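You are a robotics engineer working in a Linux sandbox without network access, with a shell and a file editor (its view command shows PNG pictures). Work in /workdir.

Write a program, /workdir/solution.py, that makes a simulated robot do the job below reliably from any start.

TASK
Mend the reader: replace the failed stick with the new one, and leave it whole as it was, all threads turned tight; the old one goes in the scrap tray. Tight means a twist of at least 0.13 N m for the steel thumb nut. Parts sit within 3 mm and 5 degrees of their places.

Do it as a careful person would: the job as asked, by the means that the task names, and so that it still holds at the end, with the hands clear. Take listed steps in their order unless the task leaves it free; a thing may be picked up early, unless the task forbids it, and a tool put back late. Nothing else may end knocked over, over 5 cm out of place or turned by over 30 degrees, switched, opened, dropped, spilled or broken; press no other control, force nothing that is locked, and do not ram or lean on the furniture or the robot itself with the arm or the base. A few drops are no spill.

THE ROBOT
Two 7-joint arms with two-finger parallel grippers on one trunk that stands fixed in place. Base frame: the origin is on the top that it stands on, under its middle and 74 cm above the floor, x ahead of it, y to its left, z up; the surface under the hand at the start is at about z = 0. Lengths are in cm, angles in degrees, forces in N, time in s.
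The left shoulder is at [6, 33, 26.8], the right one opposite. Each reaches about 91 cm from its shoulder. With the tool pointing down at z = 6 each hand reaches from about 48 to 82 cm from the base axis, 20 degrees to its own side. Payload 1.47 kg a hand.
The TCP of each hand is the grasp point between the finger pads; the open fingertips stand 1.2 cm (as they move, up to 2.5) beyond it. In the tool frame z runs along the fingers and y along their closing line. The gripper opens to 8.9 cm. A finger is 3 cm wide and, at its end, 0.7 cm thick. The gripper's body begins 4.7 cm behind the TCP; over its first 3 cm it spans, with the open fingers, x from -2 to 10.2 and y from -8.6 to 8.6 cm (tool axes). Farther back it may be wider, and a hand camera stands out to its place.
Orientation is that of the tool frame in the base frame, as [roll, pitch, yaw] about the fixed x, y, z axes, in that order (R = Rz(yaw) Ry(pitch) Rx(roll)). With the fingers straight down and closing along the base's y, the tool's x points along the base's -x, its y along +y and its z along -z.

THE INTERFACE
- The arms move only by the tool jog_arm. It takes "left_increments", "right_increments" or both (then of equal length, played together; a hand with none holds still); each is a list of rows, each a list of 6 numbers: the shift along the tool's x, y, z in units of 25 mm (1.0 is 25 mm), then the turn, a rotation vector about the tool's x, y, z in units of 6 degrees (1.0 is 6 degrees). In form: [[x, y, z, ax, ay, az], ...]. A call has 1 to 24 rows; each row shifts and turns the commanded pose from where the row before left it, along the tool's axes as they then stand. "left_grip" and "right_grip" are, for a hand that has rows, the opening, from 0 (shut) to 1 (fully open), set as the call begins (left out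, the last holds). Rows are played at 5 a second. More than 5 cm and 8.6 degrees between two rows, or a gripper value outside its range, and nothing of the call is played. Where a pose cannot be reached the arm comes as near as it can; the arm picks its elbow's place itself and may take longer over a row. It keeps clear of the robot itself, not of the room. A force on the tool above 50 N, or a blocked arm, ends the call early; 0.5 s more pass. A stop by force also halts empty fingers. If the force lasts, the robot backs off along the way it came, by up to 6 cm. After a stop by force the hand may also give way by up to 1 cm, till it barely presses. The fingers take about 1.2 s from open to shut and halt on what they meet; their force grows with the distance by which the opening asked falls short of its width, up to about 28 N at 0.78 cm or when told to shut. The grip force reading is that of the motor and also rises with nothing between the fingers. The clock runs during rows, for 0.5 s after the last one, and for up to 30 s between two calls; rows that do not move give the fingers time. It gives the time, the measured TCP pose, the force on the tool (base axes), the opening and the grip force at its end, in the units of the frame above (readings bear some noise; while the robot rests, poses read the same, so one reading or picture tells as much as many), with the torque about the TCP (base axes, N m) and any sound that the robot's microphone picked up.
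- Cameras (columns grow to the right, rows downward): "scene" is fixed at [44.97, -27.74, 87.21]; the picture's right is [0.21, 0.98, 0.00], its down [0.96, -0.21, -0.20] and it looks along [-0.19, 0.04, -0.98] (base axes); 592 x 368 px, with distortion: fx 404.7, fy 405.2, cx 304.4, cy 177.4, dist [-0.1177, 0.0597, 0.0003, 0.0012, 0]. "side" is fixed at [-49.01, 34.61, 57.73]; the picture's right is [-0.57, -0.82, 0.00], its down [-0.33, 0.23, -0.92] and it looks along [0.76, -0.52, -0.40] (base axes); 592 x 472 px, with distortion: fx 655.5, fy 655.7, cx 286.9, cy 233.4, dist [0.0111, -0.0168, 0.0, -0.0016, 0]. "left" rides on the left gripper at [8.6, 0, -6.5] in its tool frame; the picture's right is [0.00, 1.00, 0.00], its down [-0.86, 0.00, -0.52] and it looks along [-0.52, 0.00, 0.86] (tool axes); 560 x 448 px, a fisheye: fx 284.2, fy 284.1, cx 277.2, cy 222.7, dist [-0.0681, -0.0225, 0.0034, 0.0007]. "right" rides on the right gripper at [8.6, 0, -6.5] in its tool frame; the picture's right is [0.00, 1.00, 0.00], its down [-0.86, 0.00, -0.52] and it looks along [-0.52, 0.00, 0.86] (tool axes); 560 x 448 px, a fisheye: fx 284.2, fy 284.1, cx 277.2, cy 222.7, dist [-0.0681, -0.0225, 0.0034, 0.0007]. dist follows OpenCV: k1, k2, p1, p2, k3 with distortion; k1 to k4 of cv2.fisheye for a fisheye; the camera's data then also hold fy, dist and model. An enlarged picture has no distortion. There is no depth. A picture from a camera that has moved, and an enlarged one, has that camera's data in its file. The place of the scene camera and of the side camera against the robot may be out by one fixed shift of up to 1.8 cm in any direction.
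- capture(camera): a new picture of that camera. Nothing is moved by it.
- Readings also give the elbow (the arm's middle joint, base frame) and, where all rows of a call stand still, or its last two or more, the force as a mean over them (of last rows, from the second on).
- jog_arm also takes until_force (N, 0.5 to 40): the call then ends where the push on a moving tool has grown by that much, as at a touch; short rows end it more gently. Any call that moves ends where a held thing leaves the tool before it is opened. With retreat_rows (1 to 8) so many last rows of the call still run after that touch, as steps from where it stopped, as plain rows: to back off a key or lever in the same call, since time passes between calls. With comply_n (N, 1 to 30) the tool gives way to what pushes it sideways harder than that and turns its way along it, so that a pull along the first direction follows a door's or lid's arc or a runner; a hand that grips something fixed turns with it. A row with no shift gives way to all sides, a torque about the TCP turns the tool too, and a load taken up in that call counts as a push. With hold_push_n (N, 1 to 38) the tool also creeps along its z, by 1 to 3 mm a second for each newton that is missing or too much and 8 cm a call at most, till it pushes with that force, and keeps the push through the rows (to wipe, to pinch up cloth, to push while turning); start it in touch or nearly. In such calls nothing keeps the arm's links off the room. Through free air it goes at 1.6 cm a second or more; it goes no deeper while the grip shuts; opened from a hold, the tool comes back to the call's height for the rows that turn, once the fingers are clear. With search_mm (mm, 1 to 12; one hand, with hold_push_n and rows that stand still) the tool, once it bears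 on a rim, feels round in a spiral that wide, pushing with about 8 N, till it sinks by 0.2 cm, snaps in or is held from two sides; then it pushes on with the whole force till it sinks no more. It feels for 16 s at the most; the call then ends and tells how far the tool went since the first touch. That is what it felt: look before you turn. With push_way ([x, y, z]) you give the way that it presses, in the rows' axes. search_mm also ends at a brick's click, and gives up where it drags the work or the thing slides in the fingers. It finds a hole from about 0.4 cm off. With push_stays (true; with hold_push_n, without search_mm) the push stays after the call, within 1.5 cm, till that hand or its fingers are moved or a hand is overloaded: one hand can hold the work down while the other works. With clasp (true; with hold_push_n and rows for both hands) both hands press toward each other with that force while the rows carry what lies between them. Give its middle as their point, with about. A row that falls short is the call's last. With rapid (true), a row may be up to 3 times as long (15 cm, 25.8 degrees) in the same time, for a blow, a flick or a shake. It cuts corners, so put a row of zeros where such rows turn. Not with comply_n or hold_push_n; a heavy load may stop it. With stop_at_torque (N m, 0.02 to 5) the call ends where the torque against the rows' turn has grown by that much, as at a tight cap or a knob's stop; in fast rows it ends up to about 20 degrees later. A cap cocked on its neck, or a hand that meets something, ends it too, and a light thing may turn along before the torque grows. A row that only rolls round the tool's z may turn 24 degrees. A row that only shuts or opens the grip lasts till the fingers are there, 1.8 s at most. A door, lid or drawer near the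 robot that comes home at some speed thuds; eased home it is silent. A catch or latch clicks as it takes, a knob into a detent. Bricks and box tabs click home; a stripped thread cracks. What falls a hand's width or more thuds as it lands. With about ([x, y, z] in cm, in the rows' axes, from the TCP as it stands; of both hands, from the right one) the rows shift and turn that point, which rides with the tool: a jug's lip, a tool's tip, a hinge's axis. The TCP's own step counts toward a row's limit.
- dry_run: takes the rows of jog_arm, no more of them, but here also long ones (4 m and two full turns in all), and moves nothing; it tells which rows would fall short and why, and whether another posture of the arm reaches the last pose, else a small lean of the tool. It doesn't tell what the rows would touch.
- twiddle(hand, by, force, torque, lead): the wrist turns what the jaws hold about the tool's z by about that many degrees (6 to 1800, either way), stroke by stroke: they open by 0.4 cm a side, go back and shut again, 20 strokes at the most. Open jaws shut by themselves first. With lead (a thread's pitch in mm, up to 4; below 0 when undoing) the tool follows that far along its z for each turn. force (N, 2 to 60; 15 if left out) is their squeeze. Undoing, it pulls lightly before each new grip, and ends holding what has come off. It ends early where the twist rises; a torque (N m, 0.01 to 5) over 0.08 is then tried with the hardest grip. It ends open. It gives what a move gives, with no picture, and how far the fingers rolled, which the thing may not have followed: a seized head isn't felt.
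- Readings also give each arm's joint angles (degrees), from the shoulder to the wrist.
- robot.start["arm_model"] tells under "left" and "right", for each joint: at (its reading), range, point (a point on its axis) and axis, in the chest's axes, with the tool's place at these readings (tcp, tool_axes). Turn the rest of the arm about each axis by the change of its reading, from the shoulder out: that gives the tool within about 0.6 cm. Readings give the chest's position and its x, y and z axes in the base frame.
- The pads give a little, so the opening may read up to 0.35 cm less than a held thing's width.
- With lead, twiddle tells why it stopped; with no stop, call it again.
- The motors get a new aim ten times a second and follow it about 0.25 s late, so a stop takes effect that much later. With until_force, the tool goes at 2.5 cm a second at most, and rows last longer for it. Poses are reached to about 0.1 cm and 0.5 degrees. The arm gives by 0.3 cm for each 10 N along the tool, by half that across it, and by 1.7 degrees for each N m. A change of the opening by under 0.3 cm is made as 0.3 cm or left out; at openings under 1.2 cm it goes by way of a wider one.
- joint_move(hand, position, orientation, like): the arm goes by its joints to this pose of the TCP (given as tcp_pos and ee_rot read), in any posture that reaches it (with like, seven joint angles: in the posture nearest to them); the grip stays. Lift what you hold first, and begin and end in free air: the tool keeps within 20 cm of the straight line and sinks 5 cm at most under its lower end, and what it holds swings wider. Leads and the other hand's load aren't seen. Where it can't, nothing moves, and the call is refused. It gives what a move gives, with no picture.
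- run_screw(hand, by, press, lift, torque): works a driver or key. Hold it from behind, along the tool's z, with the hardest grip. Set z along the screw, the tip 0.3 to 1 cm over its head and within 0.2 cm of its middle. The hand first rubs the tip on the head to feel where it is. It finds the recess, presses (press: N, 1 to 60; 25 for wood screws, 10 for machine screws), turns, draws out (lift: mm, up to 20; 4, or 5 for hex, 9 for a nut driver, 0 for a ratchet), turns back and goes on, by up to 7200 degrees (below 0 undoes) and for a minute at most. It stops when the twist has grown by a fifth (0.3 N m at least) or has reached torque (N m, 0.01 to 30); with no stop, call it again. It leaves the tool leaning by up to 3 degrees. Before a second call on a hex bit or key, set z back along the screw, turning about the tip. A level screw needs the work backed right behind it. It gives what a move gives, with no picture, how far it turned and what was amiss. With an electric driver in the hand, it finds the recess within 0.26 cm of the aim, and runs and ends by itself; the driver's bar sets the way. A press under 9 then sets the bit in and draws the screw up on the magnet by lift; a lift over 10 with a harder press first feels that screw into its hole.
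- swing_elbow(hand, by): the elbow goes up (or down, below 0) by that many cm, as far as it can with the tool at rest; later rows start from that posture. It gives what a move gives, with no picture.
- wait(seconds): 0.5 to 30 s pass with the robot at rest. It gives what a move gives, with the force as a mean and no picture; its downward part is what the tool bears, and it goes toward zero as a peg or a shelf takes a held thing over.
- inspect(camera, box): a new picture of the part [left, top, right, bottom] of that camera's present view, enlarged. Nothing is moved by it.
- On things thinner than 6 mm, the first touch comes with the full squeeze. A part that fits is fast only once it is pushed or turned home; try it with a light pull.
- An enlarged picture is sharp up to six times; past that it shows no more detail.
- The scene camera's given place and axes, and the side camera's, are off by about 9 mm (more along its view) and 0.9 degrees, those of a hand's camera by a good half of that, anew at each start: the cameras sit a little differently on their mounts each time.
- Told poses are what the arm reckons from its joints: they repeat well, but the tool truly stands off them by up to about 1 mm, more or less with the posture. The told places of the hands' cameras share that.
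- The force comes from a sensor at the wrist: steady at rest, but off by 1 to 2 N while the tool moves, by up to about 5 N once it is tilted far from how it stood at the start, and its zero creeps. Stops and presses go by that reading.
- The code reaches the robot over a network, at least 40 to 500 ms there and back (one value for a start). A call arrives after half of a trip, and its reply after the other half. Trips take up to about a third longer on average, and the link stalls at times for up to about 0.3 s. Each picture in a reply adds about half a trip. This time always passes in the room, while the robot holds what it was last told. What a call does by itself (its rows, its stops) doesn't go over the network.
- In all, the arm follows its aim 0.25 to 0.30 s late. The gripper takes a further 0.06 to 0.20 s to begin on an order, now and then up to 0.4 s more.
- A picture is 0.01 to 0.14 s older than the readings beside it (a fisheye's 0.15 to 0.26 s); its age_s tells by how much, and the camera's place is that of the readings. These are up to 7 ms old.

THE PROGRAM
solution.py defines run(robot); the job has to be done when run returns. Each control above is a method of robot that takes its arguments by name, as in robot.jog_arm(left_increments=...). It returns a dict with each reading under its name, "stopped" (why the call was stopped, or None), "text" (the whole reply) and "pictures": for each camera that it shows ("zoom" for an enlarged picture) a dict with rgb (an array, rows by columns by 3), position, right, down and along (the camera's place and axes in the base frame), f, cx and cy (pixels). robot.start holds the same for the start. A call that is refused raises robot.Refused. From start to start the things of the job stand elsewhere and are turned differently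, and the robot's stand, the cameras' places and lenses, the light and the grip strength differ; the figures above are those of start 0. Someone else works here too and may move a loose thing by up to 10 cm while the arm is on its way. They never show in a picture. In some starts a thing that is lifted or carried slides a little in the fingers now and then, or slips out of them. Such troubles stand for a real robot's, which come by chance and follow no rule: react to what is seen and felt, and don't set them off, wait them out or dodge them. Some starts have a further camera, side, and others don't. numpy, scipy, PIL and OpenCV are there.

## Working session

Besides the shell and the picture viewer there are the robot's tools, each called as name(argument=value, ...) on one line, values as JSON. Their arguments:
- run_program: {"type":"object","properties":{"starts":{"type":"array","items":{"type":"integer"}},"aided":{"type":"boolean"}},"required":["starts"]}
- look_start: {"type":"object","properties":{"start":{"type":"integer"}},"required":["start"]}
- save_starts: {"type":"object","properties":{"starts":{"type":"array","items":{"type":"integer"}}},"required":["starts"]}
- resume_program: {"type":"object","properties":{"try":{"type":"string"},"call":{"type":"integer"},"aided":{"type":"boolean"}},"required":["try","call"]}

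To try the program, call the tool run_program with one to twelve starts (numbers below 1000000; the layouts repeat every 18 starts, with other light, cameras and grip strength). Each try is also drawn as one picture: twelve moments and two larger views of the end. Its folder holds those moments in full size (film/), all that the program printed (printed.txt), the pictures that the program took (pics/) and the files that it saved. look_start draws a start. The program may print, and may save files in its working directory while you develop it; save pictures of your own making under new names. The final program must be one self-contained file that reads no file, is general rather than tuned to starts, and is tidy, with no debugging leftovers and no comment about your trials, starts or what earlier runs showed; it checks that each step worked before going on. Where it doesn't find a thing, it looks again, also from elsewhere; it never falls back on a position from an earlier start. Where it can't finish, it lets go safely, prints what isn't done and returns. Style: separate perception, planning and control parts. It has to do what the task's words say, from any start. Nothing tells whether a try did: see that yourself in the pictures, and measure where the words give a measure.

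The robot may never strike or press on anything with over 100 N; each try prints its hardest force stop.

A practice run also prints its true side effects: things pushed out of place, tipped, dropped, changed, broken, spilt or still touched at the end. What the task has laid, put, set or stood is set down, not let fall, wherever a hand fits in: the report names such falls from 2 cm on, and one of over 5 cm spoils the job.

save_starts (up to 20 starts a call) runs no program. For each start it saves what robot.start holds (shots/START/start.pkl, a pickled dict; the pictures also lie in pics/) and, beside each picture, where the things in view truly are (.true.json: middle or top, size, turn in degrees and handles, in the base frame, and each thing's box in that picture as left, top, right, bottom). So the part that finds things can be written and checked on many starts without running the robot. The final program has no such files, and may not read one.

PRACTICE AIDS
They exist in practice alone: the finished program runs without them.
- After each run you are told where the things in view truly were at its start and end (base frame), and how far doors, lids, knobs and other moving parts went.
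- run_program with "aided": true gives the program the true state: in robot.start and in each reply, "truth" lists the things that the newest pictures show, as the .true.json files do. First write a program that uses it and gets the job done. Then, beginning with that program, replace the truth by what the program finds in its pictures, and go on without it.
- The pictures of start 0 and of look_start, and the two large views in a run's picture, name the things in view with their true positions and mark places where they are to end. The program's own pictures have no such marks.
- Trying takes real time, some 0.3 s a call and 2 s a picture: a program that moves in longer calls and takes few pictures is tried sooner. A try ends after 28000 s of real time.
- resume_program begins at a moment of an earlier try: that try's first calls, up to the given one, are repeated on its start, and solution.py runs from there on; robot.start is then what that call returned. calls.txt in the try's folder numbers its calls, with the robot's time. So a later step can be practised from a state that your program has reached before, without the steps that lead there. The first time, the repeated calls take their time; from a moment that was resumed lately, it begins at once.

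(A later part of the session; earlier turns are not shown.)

```bash
cd /workdir && cat src/33_planner.py src/36_grasps.py
```

```text
def sweeps(shoulder, starts, goals, count):
    """Paths from starts to goals that arc about the shoulder: (2, n, count, 4, 4).

    The first set spins the tool the shorter way against the arm, the second the other way.
    """
    def polar(poses):
        x, y = (poses[:, :2, 3] - shoulder[:2]).T
        return np.c_[np.hypot(x, y), np.degrees(np.arctan2(y, x)), poses[:, 2, 3]]

    def heading(poses):
        return np.degrees(np.arctan2(poses[:, 1, 0], poses[:, 0, 0]))

    def about_z(angles):
        return Rotation.from_rotvec(np.outer(np.radians(angles), [0, 0, 1]))

    first, change = polar(starts), polar(goals) - polar(starts)
    short = wrap(heading(goals) - heading(starts) - change[:, 1])
    begin, end = Rotation.from_matrix(starts[:, :3, :3]), Rotation.from_matrix(goals[:, :3, :3])
    lean = ((about_z(change[:, 1] + short) * begin).inv() * end).as_rotvec()
    paths = np.tile(np.eye(4), (2, len(starts), count, 1, 1))
    for k, share in enumerate(np.linspace(0, 1, count)):
        radius, bearing, z = (first + share * change).T
        paths[:, :, k, :3, 3] = np.c_[shoulder[0] + radius * np.cos(np.radians(bearing)),
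                                      shoulder[1] + radius * np.sin(np.radians(bearing)), z]
        for way, spin in enumerate((short, short - np.where(short > 0, 360, -360))):
            rotation = about_z(share * (change[:, 1] + spin)) * begin * Rotation.from_rotvec(share * lean)
            paths[way, :, k, :3, :3] = rotation.as_matrix()
    return paths


def lifted(poses, height):
    """The poses, raised to this height where they are lower."""
    poses = np.array(poses)
    poses[..., 2, 3] = np.maximum(poses[..., 2, 3], height)
    return poses


def hand_gap(first, first_opening, second, second_opening):
    """The least distance between two hands, near enough."""
    def one_way(pose, opening, other, other_opening):
        points = carry(inverse(other) @ pose, hand_points(opening))
        return min(Solid.box(*box).distance(points).min() for box in hand_boxes(other_opening))

    return min(one_way(first, first_opening, second, second_opening),
               one_way(second, second_opening, first, first_opening))


class Planner:
    """Chooses hands, postures and paths.  A cost under 2 is easy, one over 10 is not to be tried."""

    JUMP, IMPOSSIBLE = 3.0, 25.0    # the costs of a move by joints, and beyond which nothing is tried
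    SAFE_HEIGHT = 34.0              # over everything on the table
    STRAY_HEIGHT = 2.4              # of a loose thing that may have been moved unseen
    SHYNESS = 2.0                   # the robot keeps an arm so far from the other one

    def __init__(self, arms, world, floor):
        self.arms, self.world, self.floor = arms, world, floor
        self.random = np.random.default_rng(0)
        self.ground = self.wide_ground = None
        self.refresh()
        self.resting = {hand: arms[hand].chain.body(self.postures(hand, [self.rest_pose(hand)], MAST)[0][0])
                        for hand in HANDS}

    def refresh(self):
        terrain = self.floor.terrain(self.world)
        self.ground, self.wide_ground = self.floor.grid.grown(terrain, 0.8), self.floor.grid.grown(terrain, 4)

    def rest_pose(self, hand):
        """Behind the shoulder, and so far out that the elbow leans away from the table."""
        chain = self.arms[hand].chain
        return shift(*chain.shoulder[:2], self.SAFE_HEIGHT) @ turn(z=-150 * chain.side) @ shift(52) @ pointing_down(0)

    def obstacles(self, hand, other_at_rest=True):
        other = self.arms[other_hand(hand)]
        body = self.resting[other.name] if other_at_rest else other.chain.body(other.joints)
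        return np.vstack([MAST, body[:-len(HAND)] + [0, 0, 0, self.SHYNESS], body[-len(HAND):]])

    def load_spheres(self, hand, tools):
        """Spheres along what the hand carries, for each tool pose."""
        middles = [carry(self.world.offset(name), (share * SHAPES[name].radius, 0, 1))
                   for name in self.world.riders(hand) for share in (-0.8, -0.4, 0.4, 0.8)]
        middles = np.einsum("nij,pj->npi", tools[:, :3, :3], np.reshape(middles, (-1, 3))) + tools[:, None, :3, 3]
        return np.insert(middles, 3, 2.2, 2)

    def cost(self, hand, joints, obstacles, swing=0.0):
        """How awkward each posture is; swing is the roll that the wrist must have to spare."""
        chain, grid = self.arms[hand].chain, self.floor.grid
        tools, points, axes = chain.forward(joints)
        room = np.minimum(joints - chain.low, chain.high - joints)
        room[:, 6] -= swing
        rates = chain.jacobian(tools, points, axes)
        agility = np.sqrt(np.abs(np.linalg.eigvalsh(rates @ rates.transpose(0, 2, 1))[:, 0]))
        spheres = chain.spheres(tools, points, axes)
        trunk, moving = np.split(spheres, [len(COLUMN + UPPER_ARM)], 1)
        limb = moving[:, :-len(HAND)]
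        body = np.einsum("nij,pj->npi", tools[:, :3, :3], HAND_BODY) + tools[:, None, :3, 3]
        over_ground = np.minimum((limb[..., 2] - limb[..., 3] - grid.read(self.wide_ground, limb)).min(1),
                                 (body[..., 2] - grid.read(self.ground, body)).min(1))
        dead_ends = sum(ramp(np.linalg.norm((tools - pose)[:, :3] * [5, 0, 10, 1], axis=(1, 2)), 5, 0)
                        for pose in self.arms[hand].dead_ends)
        spheres = np.concatenate([spheres, self.load_spheres(hand, tools)], 1)
        gap = np.minimum(gaps(spheres[:, len(COLUMN):], obstacles),
                         gaps(spheres[:, len(COLUMN + UPPER_ARM + FOREARM):], trunk) - 1)
        return (2 * tightness(room, 20, 3).sum(1) + 10 * tightness(room, 4, 0).sum(1) + 10 * dead_ends
                + 2 * tightness(agility, 0.25, 0.08) + 2 * tightness(joints[:, 3], 72, 45)
                + 4 * tightness(gap, 4, 0) + 20 * ramp(gap, -0.5, -2.5)
                + 3 * tightness(over_ground, 2, -1)
                + 0.4 * (joints[:, 2] / 90) ** 2 + 6 * ramp(np.abs(joints[:, 2]), 90, 130)
                + 5 * ramp(np.abs(joints[:, 4]), 70, 120) + 4 * ramp(joints[:, 5], 18, -6))   # the wrist would flip

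    def postures(self, hand, goals, obstacles, swing=0.0, count=20):
        """The best posture for each goal, and its cost."""
        chain, goals = self.arms[hand].chain, np.array(goals)
        seeds = chain.seeds(goals, count, self.random).reshape(-1, 7)
        joints, misses = chain.solve(seeds, np.repeat(goals, count, 0), 14, free=True)
        costs = (self.cost(hand, joints, obstacles, swing) + 100 * ramp(misses, 0.2, 1)).reshape(-1, count)
        best = costs.argmin(1)
        return joints.reshape(-1, count, 7)[np.arange(len(goals)), best], costs.min(1)

    def ease_of(self, tools):
        """The cost of each tool pose for the hand that reaches it better."""
        self.refresh()
        return np.min([self.postures(hand, tools, self.obstacles(hand))[1] for hand in HANDS], 0)

    def follow(self, hand, joints, paths, obstacles, swing=0.0):
        """The cost of following each path (n, count, 4, 4) from each posture, and the postures at the end."""
        chain, worst = self.arms[hand].chain, np.zeros(len(joints))
        begin = self.cost(hand, joints, obstacles)
        for k in range(paths.shape[1]):
            joints, misses = chain.solve(joints, paths[:, k], 3)
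            on_the_way = 0.6 * (self.cost(hand, joints, obstacles) - begin) + 100 * ramp(misses, 0.5, 1.5)
            worst = np.maximum(worst, on_the_way)
        return np.maximum(worst, self.cost(hand, joints, obstacles, swing)), joints

    def onward(self, hand, joints, starts, goals, swing=0.0):
        """The cost of going on from each start, in that posture, to its goal, over the low things."""
        paths = sweeps(self.arms[hand].chain.shoulder, lifted(starts, 10), lifted(goals, 10), 10)
        paths = np.concatenate([paths, np.broadcast_to(goals[:, None], (2, len(goals), 1, 4, 4))], 2)
        costs, _ = self.follow(hand, np.tile(joints, (2, 1)), np.concatenate(paths), self.obstacles(hand), swing)
        return costs.reshape(2, -1).min(0)

    def choose_visit(self, tools, hands=HANDS, swing=0.0, goals=None, goal_swing=0.0, extra=0.0):
        """The hand and the index of the best of these tool poses.

        goals: for each tool pose, the tool poses one of which has to be reached next, with their costs.
        """
        self.refresh()
        tools, choices = np.array(tools), []
        for hand in hands:
            arm = self.arms[hand]
            joints, costs = self.postures(hand, tools, self.obstacles(hand), swing)
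            costs = costs + extra + 0.6 * ramp(np.abs(joints - arm.joints).max(1), 30, 180)
            costs += 0.8 * (arm.at_rest and not self.arms[other_hand(hand)].at_rest)
            for rank, index in enumerate(np.argsort(costs)[:18]):
                if rank >= 6 and min(choices)[0] < self.IMPOSSIBLE:
                    break
                later = 0.0
                if goals is not None and costs[index] < self.IMPOSSIBLE:
                    later = self.goal_costs(hand, joints[index], tools[index], *goals(index), goal_swing).min()
                choices.append((costs[index] + later, hand, index))
        cost, hand, index = min(choices)
        if cost > self.IMPOSSIBLE:
            raise Unreachable("no hand reaches there")
        return hand, index

    def goal_costs(self, hand, joints, start, goals, extra, swing):
        count = len(goals)
        costs = self.onward(hand, np.tile(joints, (count, 1)), np.tile(start, (count, 1, 1)), goals, swing)
        if costs.min() > 2 * self.JUMP:
            costs = np.minimum(costs, self.postures(hand, goals, self.obstacles(hand), swing)[1] + 2 * self.JUMP)
        return costs + extra

    def choose_goal(self, hand, goals, extra=0.0, swing=0.0):
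        """The index of the tool pose that this hand goes on to best."""
        self.refresh()
        arm = self.arms[hand]
        costs = self.goal_costs(hand, arm.joints, arm.pose, np.array(goals), extra, swing)
        if costs.min() > self.IMPOSSIBLE:
            raise Unreachable(f"the {hand} hand doesn't reach there")
        return costs.argmin()

    def choose_pair(self, holds, works):
        """The holding hand and the indices of the best pair among two lists of (pose, opening, cost)."""
        self.refresh()
        postures = {}
        for hand in HANDS:
            chain, fixed = self.arms[hand].chain, self.obstacles(hand)[:len(MAST) + len(COLUMN) + 1]
            for role, options in (("hold", holds), ("work", works)):
                joints, costs = self.postures(hand, [option[0] for option in options], fixed)
                postures[hand, role] = chain.spheres(*chain.forward(joints)), costs + [o[2] for o in options]
        ranked = []
        for hand in HANDS:
            (first, first_costs), (second, second_costs) = postures[hand, "hold"], postures[other_hand(hand), "work"]
            limb = -len(HAND)
            room = np.minimum(gaps(first[:, None, :limb], second[None]), gaps(first[:, None], second[None, :, :limb]))
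            costs = first_costs[:, None] + second_costs[None] + 4 * tightness(room - self.SHYNESS, 3, -1)
            ranked += [(cost, hand, *pair) for pair, cost in np.ndenumerate(costs)]
        best = (self.IMPOSSIBLE,)
        for cost, hand, hold, work in sorted(ranked):
            if cost >= best[0]:
                break
            gap = hand_gap(*holds[hold][:2], *works[work][:2])
            best = min(best, (cost + 6 * tightness(gap, 1.8, 0.7), hand, hold, work))
        if len(best) == 1:
            raise Failure("the hands can't work there together")
        return best[1:]

    def calibration_poses(self, hand, reader):
        """Five tool poses over the reader, spread in roll and place, that the hand reaches with ease."""
        self.refresh()
        outward = place_of(reader)[:2] - self.arms[hand].chain.shoulder[:2]
        reach = np.linalg.norm(outward)
        middle = place_of(reader)[:2] + outward / reach * np.clip(np.clip(reach, 34, 60) - reach, -8, 8)
        pattern = [shift(y=y) @ pointing_down(roll) for roll, y in ((-60, 0), (-10, 6), (0, 0), (10, -6), (60, 0))]
        bearing = np.degrees(np.arctan2(outward[1], outward[0]))
        sets = np.array([[flat(*middle, 14, bearing + azimuth) @ pose for pose in pattern] for azimuth in (0, -45, 45)])
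        costs = self.postures(hand, np.concatenate(sets), self.obstacles(hand))[1].reshape(len(sets), -1)
        return sets[(costs.max(1) + [0, 0.5, 0.5]).argmin()]

    def clear_height(self, hand, path):
        """The tool height at which the hand and its load pass over all things along the path."""
        points = [hand_points(self.arms[hand].opening)]
        for name in self.world.riders(hand):
            points.append(carry(self.world.offset(name), np.vstack([SHAPES[name].points, SHAPES[name].corners()])))
        points = np.einsum("nij,pj->npi", path[:, :3, :3], np.vstack(points))
        ground = np.maximum(self.floor.grid.read(self.ground, points + path[:, None, :3, 3]), self.STRAY_HEIGHT)
        return (ground - points[..., 2]).max() + 1.0

    def cleared(self, hand, pose):
        """A tool pose, raised as far as the things under it need."""
        return lifted(pose, self.clear_height(hand, pose[None]))

    def station(self, hand, pose):
        """An upright tool pose high over this one, at an easy distance from the shoulder."""
        shoulder = self.arms[hand].chain.shoulder[:2]
        outward = pose[:2, 3] - shoulder
        place = shoulder + unit(outward) * np.clip(np.linalg.norm(outward), 30, 48)
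        return shift(*place, self.SAFE_HEIGHT) @ pointing_down(yaw_of(pose))

    def approach(self, hand, goal, swing=0.0):
        """The station over a goal, the posture there that leads to the goal's best, and the cost of that."""
        obstacles, station = self.obstacles(hand, other_at_rest=False), self.station(hand, goal)
        posture, cost = self.postures(hand, [goal], obstacles, swing, count=60)
        way_up = sweeps(self.arms[hand].chain.shoulder, goal[None], station[None], 16)[0]
        return station, self.follow(hand, posture, way_up, obstacles)[1][0], cost[0]

    def route(self, hand, goal, then, swing=0.0):
        """The best path to the goal after which the pose `then` can follow, and its cost."""
        self.refresh()
        arm, shoulder = self.arms[hand], self.arms[hand].chain.shoulder
        arcs = []
        for way, direct in enumerate(sweeps(shoulder, arm.pose[None], goal[None], 50)[:, 0]):
            least = self.clear_height(hand, direct)
            arcs += [sweeps(shoulder, lifted([arm.pose], height), lifted([goal], height), 37)[way, 0]
                     for height in (least, least + 10, self.SAFE_HEIGHT + 8)]
        paths = np.array([[*arc[::2], (arc[-1] + goal) / 2, goal, then] for arc in arcs])
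        costs, _ = self.follow(hand, np.tile(arm.joints, (len(paths), 1)), paths,
                               self.obstacles(hand, other_at_rest=False), swing)
        costs += np.tile([0, 0.7, 1.4], 2) + np.repeat([0, 0.5], 3)
        arc = arcs[costs.argmin()]
        length, angle = np.sum([apart(*pair) for pair in zip(arc, arc[1:])], 0)
        rows = max(length / 3.2, angle / 7)
        arc = arc[::next((skip for skip in (36, 18, 12, 9, 6, 4, 3, 2) if 36 / skip >= rows), 1)]
        return [arc[0], *arc, arc[-1], goal], costs.min() + 8 * ramp(length, 60, 100)


Grasp = collections.namedtuple("Grasp", "height width opening back tilts")
NUT_GRASP = Grasp(height=0.33, width=2.1, opening=3.2, back=0.0, tilts=(0,))
STICK_GRASP = Grasp(height=0.18, width=2.2, opening=3.2, back=0.0, tilts=(0, -14, 14))
GRASPS = {"hood": Grasp(height=1.1, width=4.8, opening=6.2, back=0.0, tilts=(0, -18, 18)),
          "heat sink": Grasp(height=0.25, width=4.4, opening=6.0, back=0.0, tilts=(0, -14, 14)),
          "plug": Grasp(height=0.22, width=1.47, opening=2.6, back=0.35, tilts=(0, -15, 15)),
          "first nut": NUT_GRASP, "second nut": NUT_GRASP, "old stick": STICK_GRASP, "new stick": STICK_GRASP}
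FINGER_HALF_WIDTH = 1.5


def grasp_pose(grasp, azimuth, tilt):
    """The tool in a part's frame: jaws across the azimuth, the fingers' lowest corner at the grasp's height."""
    height = grasp.height + FINGER_HALF_WIDTH * np.sin(np.radians(abs(tilt)))
    return shift(-grasp.back, 0, height) @ pointing_down(azimuth, tilt) @ shift(z=-finger_reach(grasp.width))


def grasps_of(name, azimuths=(0, 180)):
    """The ways to hold a part, each with a cost."""
    grasp = GRASPS[name]
    return [(grasp_pose(grasp, azimuth, tilt), 1.0 * (tilt != 0) + abs(wrap(2 * azimuth)) / 100)
            for azimuth in azimuths for tilt in grasp.tilts]


def plug_grasps():
    """Ways to hold the plug in its hole, the open fingers clear of the stick: (tool, opening, cost)."""
    opening, stick = GRASPS["plug"].opening, SHAPES["old stick"].solids[0].moved(SEATS["old stick"])
    options = [(SEATS["plug"] @ turn(z=yaw) @ shift(-back) @ pose, opening, cost + abs(yaw) / 40 + back)
               for yaw, back in ((0, 0), *itertools.product((-25, 25), (0, 0.56))) for pose, cost in grasps_of("plug")]
    return [option for option in options if stick.distance(carry(option[0], finger_points(opening))).min() > 0.1]


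def table_costs(tools, drops):
    """The cost of each tool pose for meeting the table, which may stop the fingers short by so much."""
    def lowest(points):
        return (tools[:, 2, :3] @ points.T).min(1) + tools[:, 2, 3]

    fingers = lowest(finger_points(2.0))
    return 100 * ((lowest(HAND_BODY) < 0.8) | (fingers < -np.array(drops))) + 3 * ramp(fingers, 0, -1)


def fallen_grasps(name, pose, solids, random):
    """The ways to hold a part that lies anyhow among these solids: (spin of the part, grasp, cost)."""
    grasp, shape = GRASPS[name], SHAPES[name]
    if shape.repeat:
        headings = list(itertools.product((0,), (0, 180), (0, -15, 15, -30, 30)))
    else:
        level = np.degrees(np.arctan2(pose[2, 1], pose[2, 0]))
        headings = list(itertools.product(level + np.arange(0, 360, 30), (0,), range(-180, 180, 15)))
    spots = np.array(list(itertools.product(np.linspace(-2.2, 2.2, 5) if shape.repeat else (0,),   # along the part
                                            (0, -1.1, 1.1), (0.55, 0.35, 0.2, 0))))     # across the pad, and up it
    spot_costs = 0.5 * np.abs(spots[:, :2]).sum(1) + 4 * tightness(spots[:, 2], 0.45, 0)
    waist, tip = shape.corners()[:, 2].max() / 2, finger_reach(grasp.width)
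    fingers = np.vstack([finger_points(grasp.opening), finger_points(grasp.width)])
    fingers = fingers[fingers[:, 2] > tip - 3]

    def room(tools, points):
        points = np.einsum("nij,pj->npi", tools[:, :3, :3], points) + tools[:, None, :3, 3]
        return np.min([points[..., 2]] + [solid.distance(points) for solid in solids], axis=(0, 2))

    options = []
    for spin, azimuth, tilt in headings:
        frame, heading = pose @ turn(z=spin), pointing_down(azimuth, tilt)
        lean, roll = 180 - lean_of(frame @ heading), abs(frame[2, 1])
        if lean < 66 and roll < 0.65:
            grasps = np.array([shift(along, 0, waist) @ heading @ shift(x, 0, up - tip) for along, x, up in spots])
            gaps = np.minimum(room(frame @ grasps, fingers), room(frame @ grasps, HAND_BODY) - 0.6)
            costs = spot_costs + random.uniform(0, 0.7, len(gaps))
            costs += 3 * tightness(gaps, 0.35, 0.05) + 100 * (gaps < 0.05)
            if costs.min() < 100:
                options.append((turn(z=spin), grasps[costs.argmin()],
                                costs.min() + lean / 60 + 2 * roll + abs(tilt) / 30 * bool(shape.repeat)))
    if not options:
        raise Unreachable(f"the fingers can't get at the {name} where it lies")
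    return options


def presses(spot, sides, tilts, solids=SHAPES["reader"].solids[1:]):
    """Ways to put shut fingers on a spot among solids, the wrist leaning to a side: (tool, opening, cost)."""
    tip = np.array([(x, y, finger_reach(0)) for x in (-FINGER_HALF_WIDTH, FINGER_HALF_WIDTH) for y in (-0.7, 0.7)])
    fingers, options = finger_points(0), []
    for side, tilt, azimuth in itertools.product(sides, tilts, range(0, 360, 45)):
        pose = turn(z=side) @ turn(y=tilt) @ pointing_down(azimuth)
        corners = carry(pose, tip)
        lowest = corners[corners[:, 2] < corners[:, 2].min() + 0.01].mean(0)
        pose = shift(*(spot - lowest)) @ pose
        if min(solid.distance(carry(pose, fingers)).min() for solid in solids) > 0.25:
            options.append((pose, 0.0, (tilt - tilts[0]) / 30 + 0.4 * (azimuth % 90 != 0)))
    return options


def stick_presses():
    """Ways to hold the reader down by its stick, leaning away from the plug."""
    top = SEATS["old stick"][2, 3] + STICK_HEIGHT
    return [(pose, opening, cost + tipping) for x, tipping in ((1.0, 0), (1.8, 0.5), (2.9, 2))
            for pose, opening, cost in presses((x, 0, top), (-70, -35, 0, 35, 70), (18, 27, 36))]


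def top_presses(spot, tilts, solids):
    """Ways to press on a spot, upright if that can be."""
    leaning = presses(spot, range(0, 360, 45), tilts, solids)
    return presses(spot, (0,), (0,), solids) + [(pose, opening, cost + 1.5) for pose, opening, cost in leaning]


def plug_presses():
    """Ways to press on the plug's head."""
    return top_presses(carry(SEATS["plug"], (0, 0, PLUG_HEIGHT + PLUG_PROUD)), (12,), SHAPES["reader"].solids)


def plate_presses():
    """Ways to hold the reader down by a corner of its plate, leaning away from the bay."""
    return [press for end, edge in itertools.product((-1, 1), (-1, 1))
            for press in presses((8.5 * end, 2.2 * edge, PLATE_TOP),
                                 edge * (90 - end * np.array([0, 45, 90])), (10, 20, 30))]


class Parking:
    """Finds places on the bare table for the parts that come off."""

    def __init__(self, arms, world, floor):
        self.world, self.floor = world, floor
        self.shoulders = np.array([arm.chain.shoulder[:2] for arm in arms.values()])

    @staticmethod
    def footprint(name):
        reach = GRASPS[name].opening / 2 + 1.2
        fingers = box_edges(((-1.6, 1.6), (-reach, reach), (0, 0)), 1.5)
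        corners = SHAPES[name].corners()
        body = box_edges([(low, high) for low, high in zip(corners.min(0), corners.max(0) * [1, 1, 0])], 1.5)
        return np.unique(np.vstack([fingers, body]), axis=0)

    def cramped(self, name, poses):
        """Whether something stands where the fingers would be, for a part at each of these poses."""
        terrain, footprint = self.floor.terrain(self.world, [name]), 1.15 * self.footprint(name)
        return np.array([self.floor.grid.read(terrain, carry(pose, footprint)).any() for pose in poses])

    def lies_free(self, name):
        """Whether a part lies flat on the table, with room for the fingers round it."""
        pose = self.world.pose(name)
        return name != "plug" and lean_of(pose) < 8 and pose[2, 3] < 0.3 and not self.cramped(name, [pose])[0]

    def drags(self, name):
        """Shifts that draw a loose part out into the open, and their costs."""
        grid, solids, pose = self.floor.grid, self.world.solids(without=[name]), self.world.pose(name)
        points = carry(pose, np.vstack([SHAPES[name].points, SHAPES[name].corners()]))
        ways = np.array([(x, y, 0) for length in (4, 7, 10) for x, y in polygon(0, 0, length, 12)])
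        shifts = np.array([shift(*way) for way in ways])
        paths = points + np.array([0, 0.1, 0.3, 0.5, 0.75, 1])[:, None, None, None] * ways[:, None]
        gaps = np.min([solid.distance(paths) for solid in solids], axis=(0, 3))
        pushes = (gaps < np.minimum(gaps[0], 0.3) - 0.15).any(0) | grid.read(self.floor.clutter, paths[3:]).any((0, 2))
        room = grid.read(self.floor.depth(self.floor.terrain(self.world, [name]) == 0), paths[-1]).min(1)
        return shifts, 100 * pushes + 2 * tightness(room, 3, 0) + 8 * self.cramped(name, shifts @ levelled(pose))

    def ranked(self, name, blocked):
        """All poses with room for the part, the best first, and their costs."""
        grid, reader = self.floor.grid, self.world.pose("reader")
        room, seen_room = self.floor.depth(blocked == 0), self.floor.depth((blocked == 0) & self.floor.known)
        places = Grid(place_of(reader) - 38, place_of(reader) + 38, 1.5).points().reshape(-1, 3)
        places = places[grid.read(room, places) > 2]
        reach = np.linalg.norm(places[:, None, :2] - self.shoulders, axis=2)
        way_there = np.linspace(place_of(reader), places, 30)
        far = (0.05 * np.linalg.norm(places - place_of(reader), axis=1)
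               + 3 * grid.read(self.floor.clutter, way_there).any(0)                    # not behind other things
               + 2 * (tightness(reach, 28, 20) + tightness(reach, 60, 70)).min(1)       # easy for one hand
               + (tightness(reach, 24, 14) + tightness(reach, 60, 74)).max(1)           # and better for both
               + 2 * tightness(np.linalg.norm(places, axis=1), 20, 12))                 # away from the trunk
        poses, costs = [], []
        for yaw in range(-180, 180, 15 if SHAPES[name].repeat else 60):
            rotation = turn(z=yaw_of(reader) + yaw)
            footprints = places[:, None] + carry(rotation, self.footprint(name))
            fits, gap = grid.read(room, footprints).min(1) > 0.7, grid.read(seen_room, footprints).min(1)
            poses += [shift(*place) @ rotation for place in places[fits]]
            costs += list((far + 2 * tightness(gap, 3, 0.7) + abs(yaw) / 300)[fits])
        if not poses:
            raise Failure(f"there is no room to put the {name} down")
        order = np.argsort(costs)
        return np.array(poses)[order], np.array(costs)[order]

    def places(self, name, count=50):
        """A spread of good places for a part that leave room for the covers still to come off."""
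        floor = self.floor
        blocked = (floor.clutter | (floor.terrain(self.world) > 0)).astype(np.float32)
        blocked[:, floor.grid.xs < 0] = blocked[[0, -1]] = blocked[:, -1] = 1     # the table may end behind the trunk
        for later in ("heat sink", "hood"):
            if later != name and self.world.parent(later) == "reader":
                best = self.ranked(later, blocked)[0][0]
                floor.grid.fill(blocked, carry(best, 1.08 * SHAPES[later].corners()), 1)
        poses, costs = self.ranked(name, blocked)
        chosen, left = [], np.ones(len(poses), bool)
        while left.any() and len(chosen) < count:
            chosen.append(left.argmax())
            offsets = poses - poses[chosen[-1]]
            left &= (np.linalg.norm(offsets[:, :2, 3], axis=1) > 5) | (np.linalg.norm(offsets[:, :2, 0], axis=1) > 0.7)
        return [Place(None, poses[k], costs[k]) for k in chosen]
```

```bash
cd /workdir && cat src/20_vision.py src/25_search.py
```

```text
# ======================================================================================
# Perception
# ======================================================================================

def camera_pose(picture):
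    pose = np.eye(4)
    axes = np.column_stack([picture["right"], picture["down"], picture["along"]])
    pose[:3, :3] = Rotation.from_matrix(axes).as_matrix()
    pose[:3, 3] = picture["position"]
    return pose


class View:
    """A picture, the camera that took it and the bodies that may stand in its way."""

    def __init__(self, picture, pose, screens=(), tool=None):
        self.lens = {key: value for key, value in picture.items() if key != "rgb"}
        self.rgb = np.ascontiguousarray(picture["rgb"])
        self.pose, self.screens, self.tool = pose, list(screens), tool
        self.size = np.array(self.rgb.shape[1::-1])
        self.smooth = cv2.GaussianBlur(self.rgb.astype(np.float32), (0, 0), 1.0)

    @property
    def eye(self):
        return self.pose[:3, 3]

    def project(self, points):
        return project(self.lens, self.pose, points)

    def scale(self, point):
        """Pixels for each cm at this point."""
        return self.lens["f"] / np.linalg.norm(point - self.eye)

    def sees(self, points, solids=(), border=3):
        pixels = self.project(points)
        seen = ((pixels > border) & (pixels < self.size - 1 - border)).all(1)
        seen &= unit(points - self.eye) @ self.pose[:3, 2] > 0.45
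        for solid in itertools.chain(solids, self.screens):
            seen[seen] = ~solid.hides(points[seen], self.eye)
        return seen

    def colours(self, pixels):
        """The smoothed colours at an array of pixels of shape (rows, columns, 2)."""
        return cv2.remap(self.smooth, pixels.astype(np.float32), None, cv2.INTER_LINEAR,
                         borderMode=cv2.BORDER_REPLICATE)


def project(lens, pose, points):
    local = (points - pose[:3, 3]) @ pose[:3, :3]
    xy = local[..., :2] / np.maximum(local[..., 2:], 1e-3)
    model, k = lens.get("model"), lens.get("dist")
    if model == "fisheye":
        radius = np.maximum(np.linalg.norm(xy, axis=-1, keepdims=True), 1e-9)
        angle = np.arctan(radius)
        xy = xy / radius * angle * np.polyval([k[3], k[2], k[1], k[0], 1], angle ** 2)
    elif k is not None:
        x, y = xy[..., 0], xy[..., 1]
        square = np.minimum(x * x + y * y, 4.0)
        gain = np.polyval([k[4], k[1], k[0], 1], square)
        xy = np.stack([x * gain + 2 * k[2] * x * y + k[3] * (square + 2 * x * x),
                       y * gain + k[2] * (square + 2 * y * y) + 2 * k[3] * x * y], -1)
    return xy * [lens["f"], lens.get("fy", lens["f"])] + [lens["cx"], lens["cy"]]


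class Camera:
    """Takes whole or enlarged pictures with one of the robot's cameras.

    doubt: how far its told place may be off along its view, as long as it is not calibrated.
    """

    def __init__(self, robot, name, doubt):
        picture = robot.start["pictures"][name]
        self.robot, self.name, self.doubt = robot, name, doubt
        self.first = View(picture, camera_pose(picture))

    def view(self, pose, screens, points=None, tool=None):
        """A view from this pose, enlarged to the points if there are any."""
        if points is None:
            return View(self.robot.capture(camera=self.name)["pictures"][self.name], pose, screens, tool)
        size = self.first.size
        pixels = np.clip(project(self.first.lens, pose, points), 0, size)
        low, high = pixels.min(0), pixels.max(0)
        half = np.minimum(max((high - low)[0] / 2, (high - low)[1] / 1.6, 45) * np.array([1, 0.8]), size / 2 - 1)
        middle = np.clip((low + high) / 2, half, size - half)
        box = [int(value) for value in (*(middle - half), *(middle + half))]
        return View(self.robot.inspect(camera=self.name, box=box)["pictures"]["zoom"], pose, screens, tool)


class Outline:
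    """The edge points of a shape that one view shows, and the picture's contrast across them."""

    PITCH = 0.5     # pixels between the samples across an edge

    def __init__(self, view, shape, pose, reach, others=()):
        points, tangents, weights = shape.edges_for(carry(inverse(pose), view.eye))
        world = carry(pose, points)
        solids = [solid.moved(pose) for solid in shape.solids] + list(others)
        seen = view.sees(world, solids)
        self.view, self.points, self.weights = view, points[seen], weights[seen]
        self.share = weights[seen].sum() / weights.sum()
        self.pixels = view.project(world[seen])
        along = unit(view.project(world[seen] + 0.01 * tangents[seen] @ pose[:3, :3].T) - self.pixels)
        self.normals = np.c_[-along[:, 1], along[:, 0]]
        self.half = int(np.ceil((reach + 3) / self.PITCH))
        self.offsets = np.arange(-self.half, self.half + 1) * self.PITCH
        self.contrast = np.zeros((len(self.points), len(self.offsets)), np.float32)
        if len(self.points):
            across = self.pixels[:, None] + self.offsets[None, :, None] * self.normals[:, None]
            colours = np.mean([view.colours(across + step * along[:, None]) for step in (-2, 0, 2)], 0)
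            slope = np.gradient(colours, self.PITCH, axis=1)
            self.contrast = np.linalg.norm(slope, axis=2) / np.sqrt(3)

    def offsets_at(self, pose, camera=None):
        """How far each point lies across its edge, in pixels, for another pose or camera."""
        camera = self.view.pose if camera is None else camera
        pixels = project(self.view.lens, camera, carry(pose, self.points))
        return ((pixels - self.pixels) * self.normals).sum(1)

    def rates(self, pose):
        """The change of those offsets with each of the pose's six steps."""
        here = self.offsets_at(pose)
        return np.column_stack([(self.offsets_at(nudge(pose, 0.01 * axis)) - here) / 0.01
                                for axis in np.eye(6)])

    def ridges(self, width):
        """Near 1 on an edge of the picture, falling off within that many pixels."""
        strength = self.contrast / (self.contrast + 3.0) * self.peaks()
        span = int(2 * width / self.PITCH) + 1
        spread = np.zeros_like(strength)
        padded = np.pad(strength, ((0, 0), (span, span)))
        for k in range(-span, span + 1):
            fade = np.exp(-0.5 * (k * self.PITCH / width) ** 2)
            spread = np.maximum(spread, fade * padded[:, span + k:span + k + strength.shape[1]])
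        return spread

    def peaks(self):
        c = self.contrast
        found = np.zeros(c.shape, bool)
        found[:, 1:-1] = (c[:, 1:-1] >= c[:, :-2]) & (c[:, 1:-1] > c[:, 2:]) & (c[:, 1:-1] > 1.2)
        return found

    def nearest_edges(self, offsets, width):
        """For each point the offset of the likeliest edge near it, and that edge's strength."""
        c, rows = self.contrast, np.arange(len(self.contrast))
        merit = np.sqrt(c) * self.peaks() * np.exp(-0.5 * ((self.offsets - offsets[:, None]) / width) ** 2)
        best = np.clip(merit.argmax(1), 1, c.shape[1] - 2)
        before, peak, after = c[rows, best - 1], c[rows, best], c[rows, best + 1]
        fine = 0.5 * (before - after) / np.minimum(before - 2 * peak + after, -1e-6)
        strength = np.where(merit[rows, best] > 0.02, peak / (peak + 3.0), 0)
        return self.offsets[best] + np.clip(fine, -1, 1) * self.PITCH, strength

    def match(self, pose):
        """The share of the points that lie on edges; a match of parallel edges alone counts for little."""
        offsets, tolerance = self.offsets_at(pose), max(1.2, 0.045 * self.view.scale(place_of(pose)))
        edges, strength = self.nearest_edges(offsets, tolerance)
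        hits = (np.abs(edges - offsets) < tolerance) & (strength > 0.35)
        found, total = ((self.normals.T * weights) @ self.normals for weights in (self.weights * hits, self.weights))
        return (np.linalg.det(found + 0.5 * np.eye(2)) / np.linalg.det(total + np.eye(2))) ** 0.5


class Fit:
    """A shape's pose, the share of its edges that was in view and the share of those found."""

    def __init__(self, pose, seen=0.0, found=0.0):
        self.pose, self.seen, self.found = pose, seen, found


def outlines_near(views, shape, pose, reach, others=()):
    """The outlines in those views that show enough of the shape, for poses up to so many cm off."""
    outlines = [Outline(view, shape, pose, 5 + 1.3 * reach * view.scale(place_of(pose)), others) for view in views]
    return [outline for outline in outlines if len(outline.points) >= 8]


def edge_scores(outlines, pose, steps, coarseness):
    """How many points each step from the pose puts on edges, blurred by that share of the steps' spread."""
    scores = np.zeros(len(steps))
    for outline in outlines:
        offsets = outline.rates(pose).astype(np.float32) @ steps.T.astype(np.float32)
        ridges = outline.ridges(max(coarseness * offsets.std(), 1.0)) * outline.weights[:, None]
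        index = np.rint(offsets / outline.PITCH).astype(np.int32) + outline.half
        scores += np.take_along_axis(ridges, np.clip(index, 0, 2 * outline.half), 1).sum(0)
    return scores


def best_on_grid(outlines, pose, spans):
    """The pose within the spans of its six steps that puts the most points on edges."""
    count = 17 if np.count_nonzero(spans) <= 3 else 11
    steps = np.array(list(itertools.product(*[np.linspace(-span, span, count) if span else [0.0] for span in spans])))
    return nudge(pose, steps[edge_scores(outlines, pose, steps, 1.6 / (count - 1)).argmax()])


def robust_weights(misses, strength, width):
    return strength / (1 + (misses / (0.5 * width)) ** 2) ** 2


def fit_shape(views, shape, guess, spans, slack=(0, 0, 0, 0, 0, 0), others=()):
    """Finds a shape near a guess.

    spans: how far to search along the guess's six steps (four of them at most).
    slack: how far the remaining steps are likely to be off.
    """
    pose, spans = guess, np.array(spans, float)
    for lengths in (spans, spans / 3, spans / 9, 0 * spans):
        reach = np.hypot(np.linalg.norm(lengths[:3]), np.radians(max(lengths[3:])) * shape.radius)
        outlines = outlines_near(views, shape, pose, reach, others)
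        if not outlines:
            return Fit(guess)
        if lengths.any():
            pose = best_on_grid(outlines, pose, lengths)
    prior = 1 / np.maximum(np.maximum(spans, slack), 1e-5) ** 2
    for width in (3.0, 2.5, 2.0, 1.5, 1.5, 1.2):
        normal, pull = np.diag(prior), -prior * between(guess, pose)
        for outline in outlines:
            offsets, rates = outline.offsets_at(pose), outline.rates(pose)
            edges, strength = outline.nearest_edges(offsets, width)
            weights = 0.3 * outline.weights * robust_weights(edges - offsets, strength, width)
            normal = normal + rates.T @ (rates * weights[:, None])
            pull = pull + rates.T @ (weights * (edges - offsets))
        pose = nudge(pose, np.linalg.solve(normal, pull))
    return Fit(pose, max(outline.share for outline in outlines), min(outline.match(pose) for outline in outlines))


def fit_mount(views, shape, poses, mount):
    """A hand camera's pose on its tool, from views of one shape at rest.

    poses: the shape's pose as each view alone gives it with the mount as it stands.
    """
    matches = []
    for view, pose in zip(views, poses):
        outline = Outline(view, shape, pose, 4)
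        edges, strength = outline.nearest_edges(np.zeros(len(outline.points)), 1.5)
        matches.append((outline, edges, outline.weights * robust_weights(edges, strength, 1.5)))
    start = flat(*np.mean([place_of(pose)[:2] for pose in poses], 0), 0, yaw_of(poses[0]))

    def unpack(x):
        return nudge(mount, x[:6]), nudge(start, [x[6], x[7], 0, *x[8:]])

    def misses(x):
        camera, pose = unpack(x)
        return np.concatenate([np.sqrt(weights) * (outline.offsets_at(pose, outline.view.tool @ camera) - edges)
                               for outline, edges, weights in matches])

    x = np.zeros(11)
    for _ in range(5):
        here = misses(x)
        rates = np.column_stack([(misses(x + 0.01 * axis) - here) / 0.01 for axis in np.eye(11)])
        x = x - np.linalg.solve(rates.T @ rates + np.eye(11), rates.T @ here + x)
    return (*unpack(x), np.sqrt(np.mean(misses(x) ** 2)))


def ramp(values, low, high):
    return np.clip((values - low) / (high - low), 0, 1)


def likeness(colours, name):
    """How well an array of RGB values, rows by columns by 3, has the named colour."""
    hue, saturation, value = cv2.split(cv2.cvtColor(colours.astype(np.float32) / 255, cv2.COLOR_RGB2HSV))
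    if name == "dark":
        return ramp(value, 0.5, 0.35) * ramp(saturation * value, 0.2, 0.12)
    if name == "grey":
        return ramp(saturation, 0.35, 0.2) * ramp(value, 0.1, 0.2)
    middle, spread, least = {"blue": (220, 18, 0.42), "red": (358, 14, 0.3), "copper": (24, 12, 0.26),
                             "green": (140, 28, 0.22), "yellow": (48, 12, 0.3)}[name]
    return ramp(np.abs(wrap(hue - middle)), spread + 8, spread) * ramp(saturation, least - 0.08, least + 0.08)


def colour_match(view, shape, pose, others=()):
    """How well the shape's spots that are in view have their colours, from 0 to 1."""
    solids = [solid.moved(pose) for solid in shape.solids] + list(others)
    scores = {}
    for colour, spots in shape.spots.items():
        points = carry(pose, spots + [0, 0, 0.02])
        points = points[view.sees(points, solids)]
        if len(points):
            scores[colour] = likeness(view.colours(view.project(points)[None]), colour)[0]
    limits = [0.35 + np.mean(scores.get(colour, 0)) for colour in shape.telltales]
    return min([np.concatenate(list(scores.values())).mean() if scores else 0.4] + limits)


class Grid:
    """A lattice of places on a level plane; rows run along y and columns along x."""

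    def __init__(self, low, high, step):
        self.low, self.step = np.array(low[:2], float), step
        self.xs, self.ys = (np.arange(low[k], high[k], step) for k in (0, 1))
        self.shape = len(self.ys), len(self.xs)

    def points(self, z=0.0):
        x, y = np.meshgrid(self.xs, self.ys)
        return np.dstack([x, y, np.full(x.shape, z)])

    def cells(self, points):
        return (points[..., :2] - self.low) / self.step

    def read(self, values, points):
        cells = np.rint(self.cells(points)).astype(int)
        return values[np.clip(cells[..., 1], 0, self.shape[0] - 1), np.clip(cells[..., 0], 0, self.shape[1] - 1)]

    def fill(self, values, points, value):
        """Sets the cells under the points' convex hull."""
        hull = cv2.convexHull(np.rint(16 * self.cells(points)).astype(np.int32))
        cv2.fillConvexPoly(values, hull, float(value), shift=4)

    def disc(self, radius):
        size = 2 * int(round(radius / self.step)) + 1
        return cv2.getStructuringElement(cv2.MORPH_ELLIPSE, (size, size))

    def grown(self, values, radius):
        return cv2.dilate(values.astype(np.float32), self.disc(radius))

    def closed(self, mask, radius):
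        return cv2.morphologyEx(mask.astype(np.uint8), cv2.MORPH_CLOSE, self.disc(radius),
                                borderType=cv2.BORDER_REPLICATE) > 0

    def picture(self, view, z):
        """The view's colours on the plane at this height, and where the view shows that plane."""
        points = self.points(z)
        seen = view.sees(points.reshape(-1, 3)).reshape(self.shape)
        return view.colours(view.project(points)), seen


Sighting = collections.namedtuple("Sighting", "rating pose")


def best_first(sightings):
    return sorted(sightings, key=lambda sighting: -sighting.rating)


def best_of(sightings):
    return best_first(sightings)[0]


def imprint(view, shape, pose, face):
    """A shape as the view casts it on the plane at height face: its edges (place, angle) and spots (colour, place)."""
    def cast(points):
        return (view.eye + (points - view.eye) * (face - view.eye[2]) / (points[:, 2:] - view.eye[2]))[:, :2]

    def shown(points):
        hidden = [solid.hides(points, carry(inverse(pose), view.eye)) for solid in shape.solids]
        return (np.abs(carry(pose, points)[:, 2] - face) < 0.7) & ~np.any(hidden, 0)

    points, tangents, _ = shape.edges_for(carry(inverse(pose), view.eye))
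    chosen = np.flatnonzero(shown(points))
    chosen = chosen[np.linspace(0, len(chosen) - 1, min(len(chosen), 70)).astype(int)]
    places = cast(carry(pose, points[chosen]))
    along = cast(carry(pose, points[chosen] + 0.01 * tangents[chosen])) - places
    spots = [(colour, place) for colour, spots in shape.spots.items()
             for place in cast(carry(pose, spots[shown(spots + [0, 0, 0.02])]))]
    return list(zip(places, np.arctan2(along[:, 0], -along[:, 1]))), spots


def search(view, shape, middle, reach, rest=UPRIGHT):
    """The three likeliest sightings of a shape within reach, which rests like this but for its place and yaw."""
    step = 0.1 if shape.radius < 2 else 0.2 if shape.radius < 6 else 0.3
    margin, middle = int((shape.radius + 2) / step), np.array(middle[:2])
    grid = Grid(middle - reach - margin * step, middle + reach + margin * step, step)
    face = carry(rest, [(0, 0, 0), (0, 0, shape.face)])[:, 2].max()
    colours, seen = grid.picture(view, face)
    dx, dy = (cv2.Sobel(colours, cv2.CV_32F, *order, scale=1 / 8) for order in ((1, 0), (0, 1)))
    energy = (dx * dx + dy * dy).mean(2) + 1e-6
    gain = seen / energy * np.sqrt(energy) / (np.sqrt(energy) + 4)
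    doubled = [cv2.GaussianBlur((gain * part.mean(2)).astype(np.float32), (0, 0), 0.8)
               for part in (dx * dx - dy * dy, 2 * dx * dy)]
    tints = {name: (likeness(colours, name) * seen).astype(np.float32) for name in shape.spots}
    rows, columns = grid.shape[0] - 2 * margin, grid.shape[1] - 2 * margin

    def window(values, place):
        column, row = np.clip(np.rint((place - middle) / step).astype(int), -margin, margin) + margin
        return values[row:row + rows, column:column + columns]

    best, best_yaw = np.full((rows, columns), -9.0), np.zeros((rows, columns))
    repeat = max(shape.repeat, 1) if abs(rest[2, 2]) > 0.5 else 360
    for yaw in np.arange(0, repeat, 4 if shape.radius > 6 else 8 if shape.radius > 2 else 15):
        edges, spots = imprint(view, shape, flat(*middle, 0, yaw) @ rest, face)
        score = np.zeros((rows, columns), np.float32)
        for place, angle in edges:
            score += window(doubled[0], place) * np.float32(np.cos(2 * angle) / len(edges))
            score += window(doubled[1], place) * np.float32(np.sin(2 * angle) / len(edges))
        for name, place in spots:
            score += window(tints[name], place) * np.float32(0.6 / len(spots))
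        best_yaw[score > best] = yaw
        best = np.maximum(best, score)
    sightings = []
    for _ in range(3):
        row, column = np.unravel_index(best.argmax(), best.shape)
        pose = flat(grid.xs[column + margin], grid.ys[row + margin], 0, best_yaw[row, column])
        sightings.append(Sighting(best[row, column], pose @ rest))
        cv2.circle(best, (int(column), int(row)), int(2 / step), -9.0, -1)
    return sightings


def search_fallen(view, name, middle, reach, height_at, count):
    """The likeliest poses of a part that lies anyhow, on the table or on other things; so many for each rest."""
    shape, poses = FALLEN_SHAPES[name], []
    for rest in RESTS[name]:
        sightings = [sighting for level in (0, 1.2, 2.2, 3.2, 5)
                     for sighting in search(view, shape, middle, reach, raised(rest, level))
                     if level < height_at(place_of(sighting.pose)) + 0.7 and sighting.rating > 0.3]
        poses += distinct(view, shape, [sighting.pose for sighting in best_first(sightings)])[:count]
    return poses


def distinct(view, shape, poses):
    """Of the poses that the view shows on one spot, the first."""
    rays = [unit(carry(pose, (0, 0, shape.face / 2)) - view.eye) for pose in poses]
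    kept = []
    for index, ray in enumerate(rays):
        if all(np.linalg.norm(ray - rays[other]) > 0.045 for other in kept):
            kept.append(index)
    return [poses[index] for index in kept]


def rated(view, shape, guess, spans, slack, others):
    """Fits a shape near a guess; gives its rating, from 0 to 1, and its pose."""
    fit = fit_shape([view], shape, guess, spans, slack, others)
    colour = colour_match(view, shape, fit.pose, others)
    return Sighting(fit.found * ramp(colour, 0.1, 0.7) * min(1, fit.seen / 0.08), fit.pose)


def best_fit(view, shape, guess, spans, slack, others):
    """The same, tried also where the shape's echoes may have led the fit astray."""
    slack, fine = np.maximum(spans, slack), np.minimum(spans, (0.15, 0.1, 0.15, 1.5, 1.5, 1))
    first = rated(view, shape, guess, spans, slack, others)
    return best_of([first] + [rated(view, shape, first.pose @ shift(x), fine, slack, others) for x in shape.echoes])


def end_for_end(shape, pose):
    return pose @ shift(shape.points[:, 0].min() + shape.points[:, 0].max()) @ turn(z=180)


def identify(view, shape, guess, others=(), slack=(0, 0, 0, 0, 0, 0)):
    """Fits a shape at a rough pose, and the other way round if that is clearly better."""
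    spans = (0.8, 0.8, 0, 0, 0, 5 if shape.repeat else 0)
    sighting = best_fit(view, shape, guess, spans, slack, others)
    if shape.repeat == 360:
        reverse = best_fit(view, shape, end_for_end(shape, guess), spans, slack, others)
        if reverse.rating > 1.1 * sighting.rating:
            return reverse
    return sighting


def resting(shape, pose, others):
    """How likely a shape can rest at this pose, from 0 to 1: not in the table, in another thing or in the air."""
    corners = carry(pose, shape.corners())
    points, core = np.vstack([carry(pose, shape.points), corners]), 0.6 * corners + 0.4 * corners.mean(0)
    gap, core_gap = (np.min([each[:, 2]] + [solid.distance(each) for solid in others]) for each in (points, core))
    return ramp(points[:, 2].min(), -1.0, -0.4) * ramp(core_gap, -0.45, -0.25) * (1 - 0.2 * ramp(gap, 0.5, 1.5))


def fit_freely(views, shape, guess, random):
    """Fits a shape in all six steps, by drawing poses about the best so far."""
    pose, ray = guess, np.r_[unit(place_of(guess) - views[0].eye) @ guess[:3, :3], 0, 0, 0]
    spread = np.diag(np.square([0.25 + 0.06 * shape.radius, 0.3, 0.3, 10, 10, 6])) + np.outer(ray, ray)
    for _ in range(10):
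        steps = random.multivariate_normal(np.zeros(6), spread, 4000)
        reach = 2 * np.hypot(steps[:, :3].std(0).max(), np.radians(steps[:, 3:].std(0).max()) * shape.radius)
        scores = edge_scores(outlines_near(views, shape, pose, reach), pose, steps, 0.25)
        elite = steps[np.argsort(-scores)[:60]]
        pose, spread = nudge(pose, elite.mean(0)), 1.3 * np.cov(elite.T)
    return fit_shape(views, shape, pose, np.zeros(6), (0.2, 0.2, 0.2, 3, 3, 3)).pose


def fit_fallen(views, shape, guess, others, random):
    """The best of several fits of a part that lies anyhow, each rated by the worst view."""
    def sighting(start):
        pose, slack = fit_freely(views, shape, start, random), (0.05, 0.05, 0.05, 0.5, 0.5, 0.5)
        rating = min(rated(view, shape, pose, np.zeros(6), slack, others).rating for view in views)
        return Sighting(rating * resting(shape, pose, others), pose)

    best = best_of([sighting(guess) for _ in range(3)])
    if shape.repeat == 360:
        best = best_of([best] + [sighting(end_for_end(shape, best.pose) @ shift(x)) for x in (0, 0.3, -0.3)])
    return best


def near(name, first, second, distance, angle):
    """Whether two poses of a part are alike, but for turns that don't show."""
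    change = inverse(first) @ second
    repeat = SHAPES[name].repeat
    spin = abs(wrap(yaw_of(change) * 360 / repeat)) * repeat / 360 if repeat else 0
    return np.linalg.norm(place_of(change)) < distance and max(lean_of(change), spin) < angle


def around(pose, x, y, top):
    """The corners of a box that stands about a pose."""
    return carry(pose, list(itertools.product((-x, x), (-y, y), (0, top))))


def frame_of(shape, pose, margin):
    """Points that frame a shape with a margin."""
    corners = carry(pose, shape.corners())
    return np.vstack([corners + [x, y, 0] for x, y in polygon(0, 0, margin, 8)])
```

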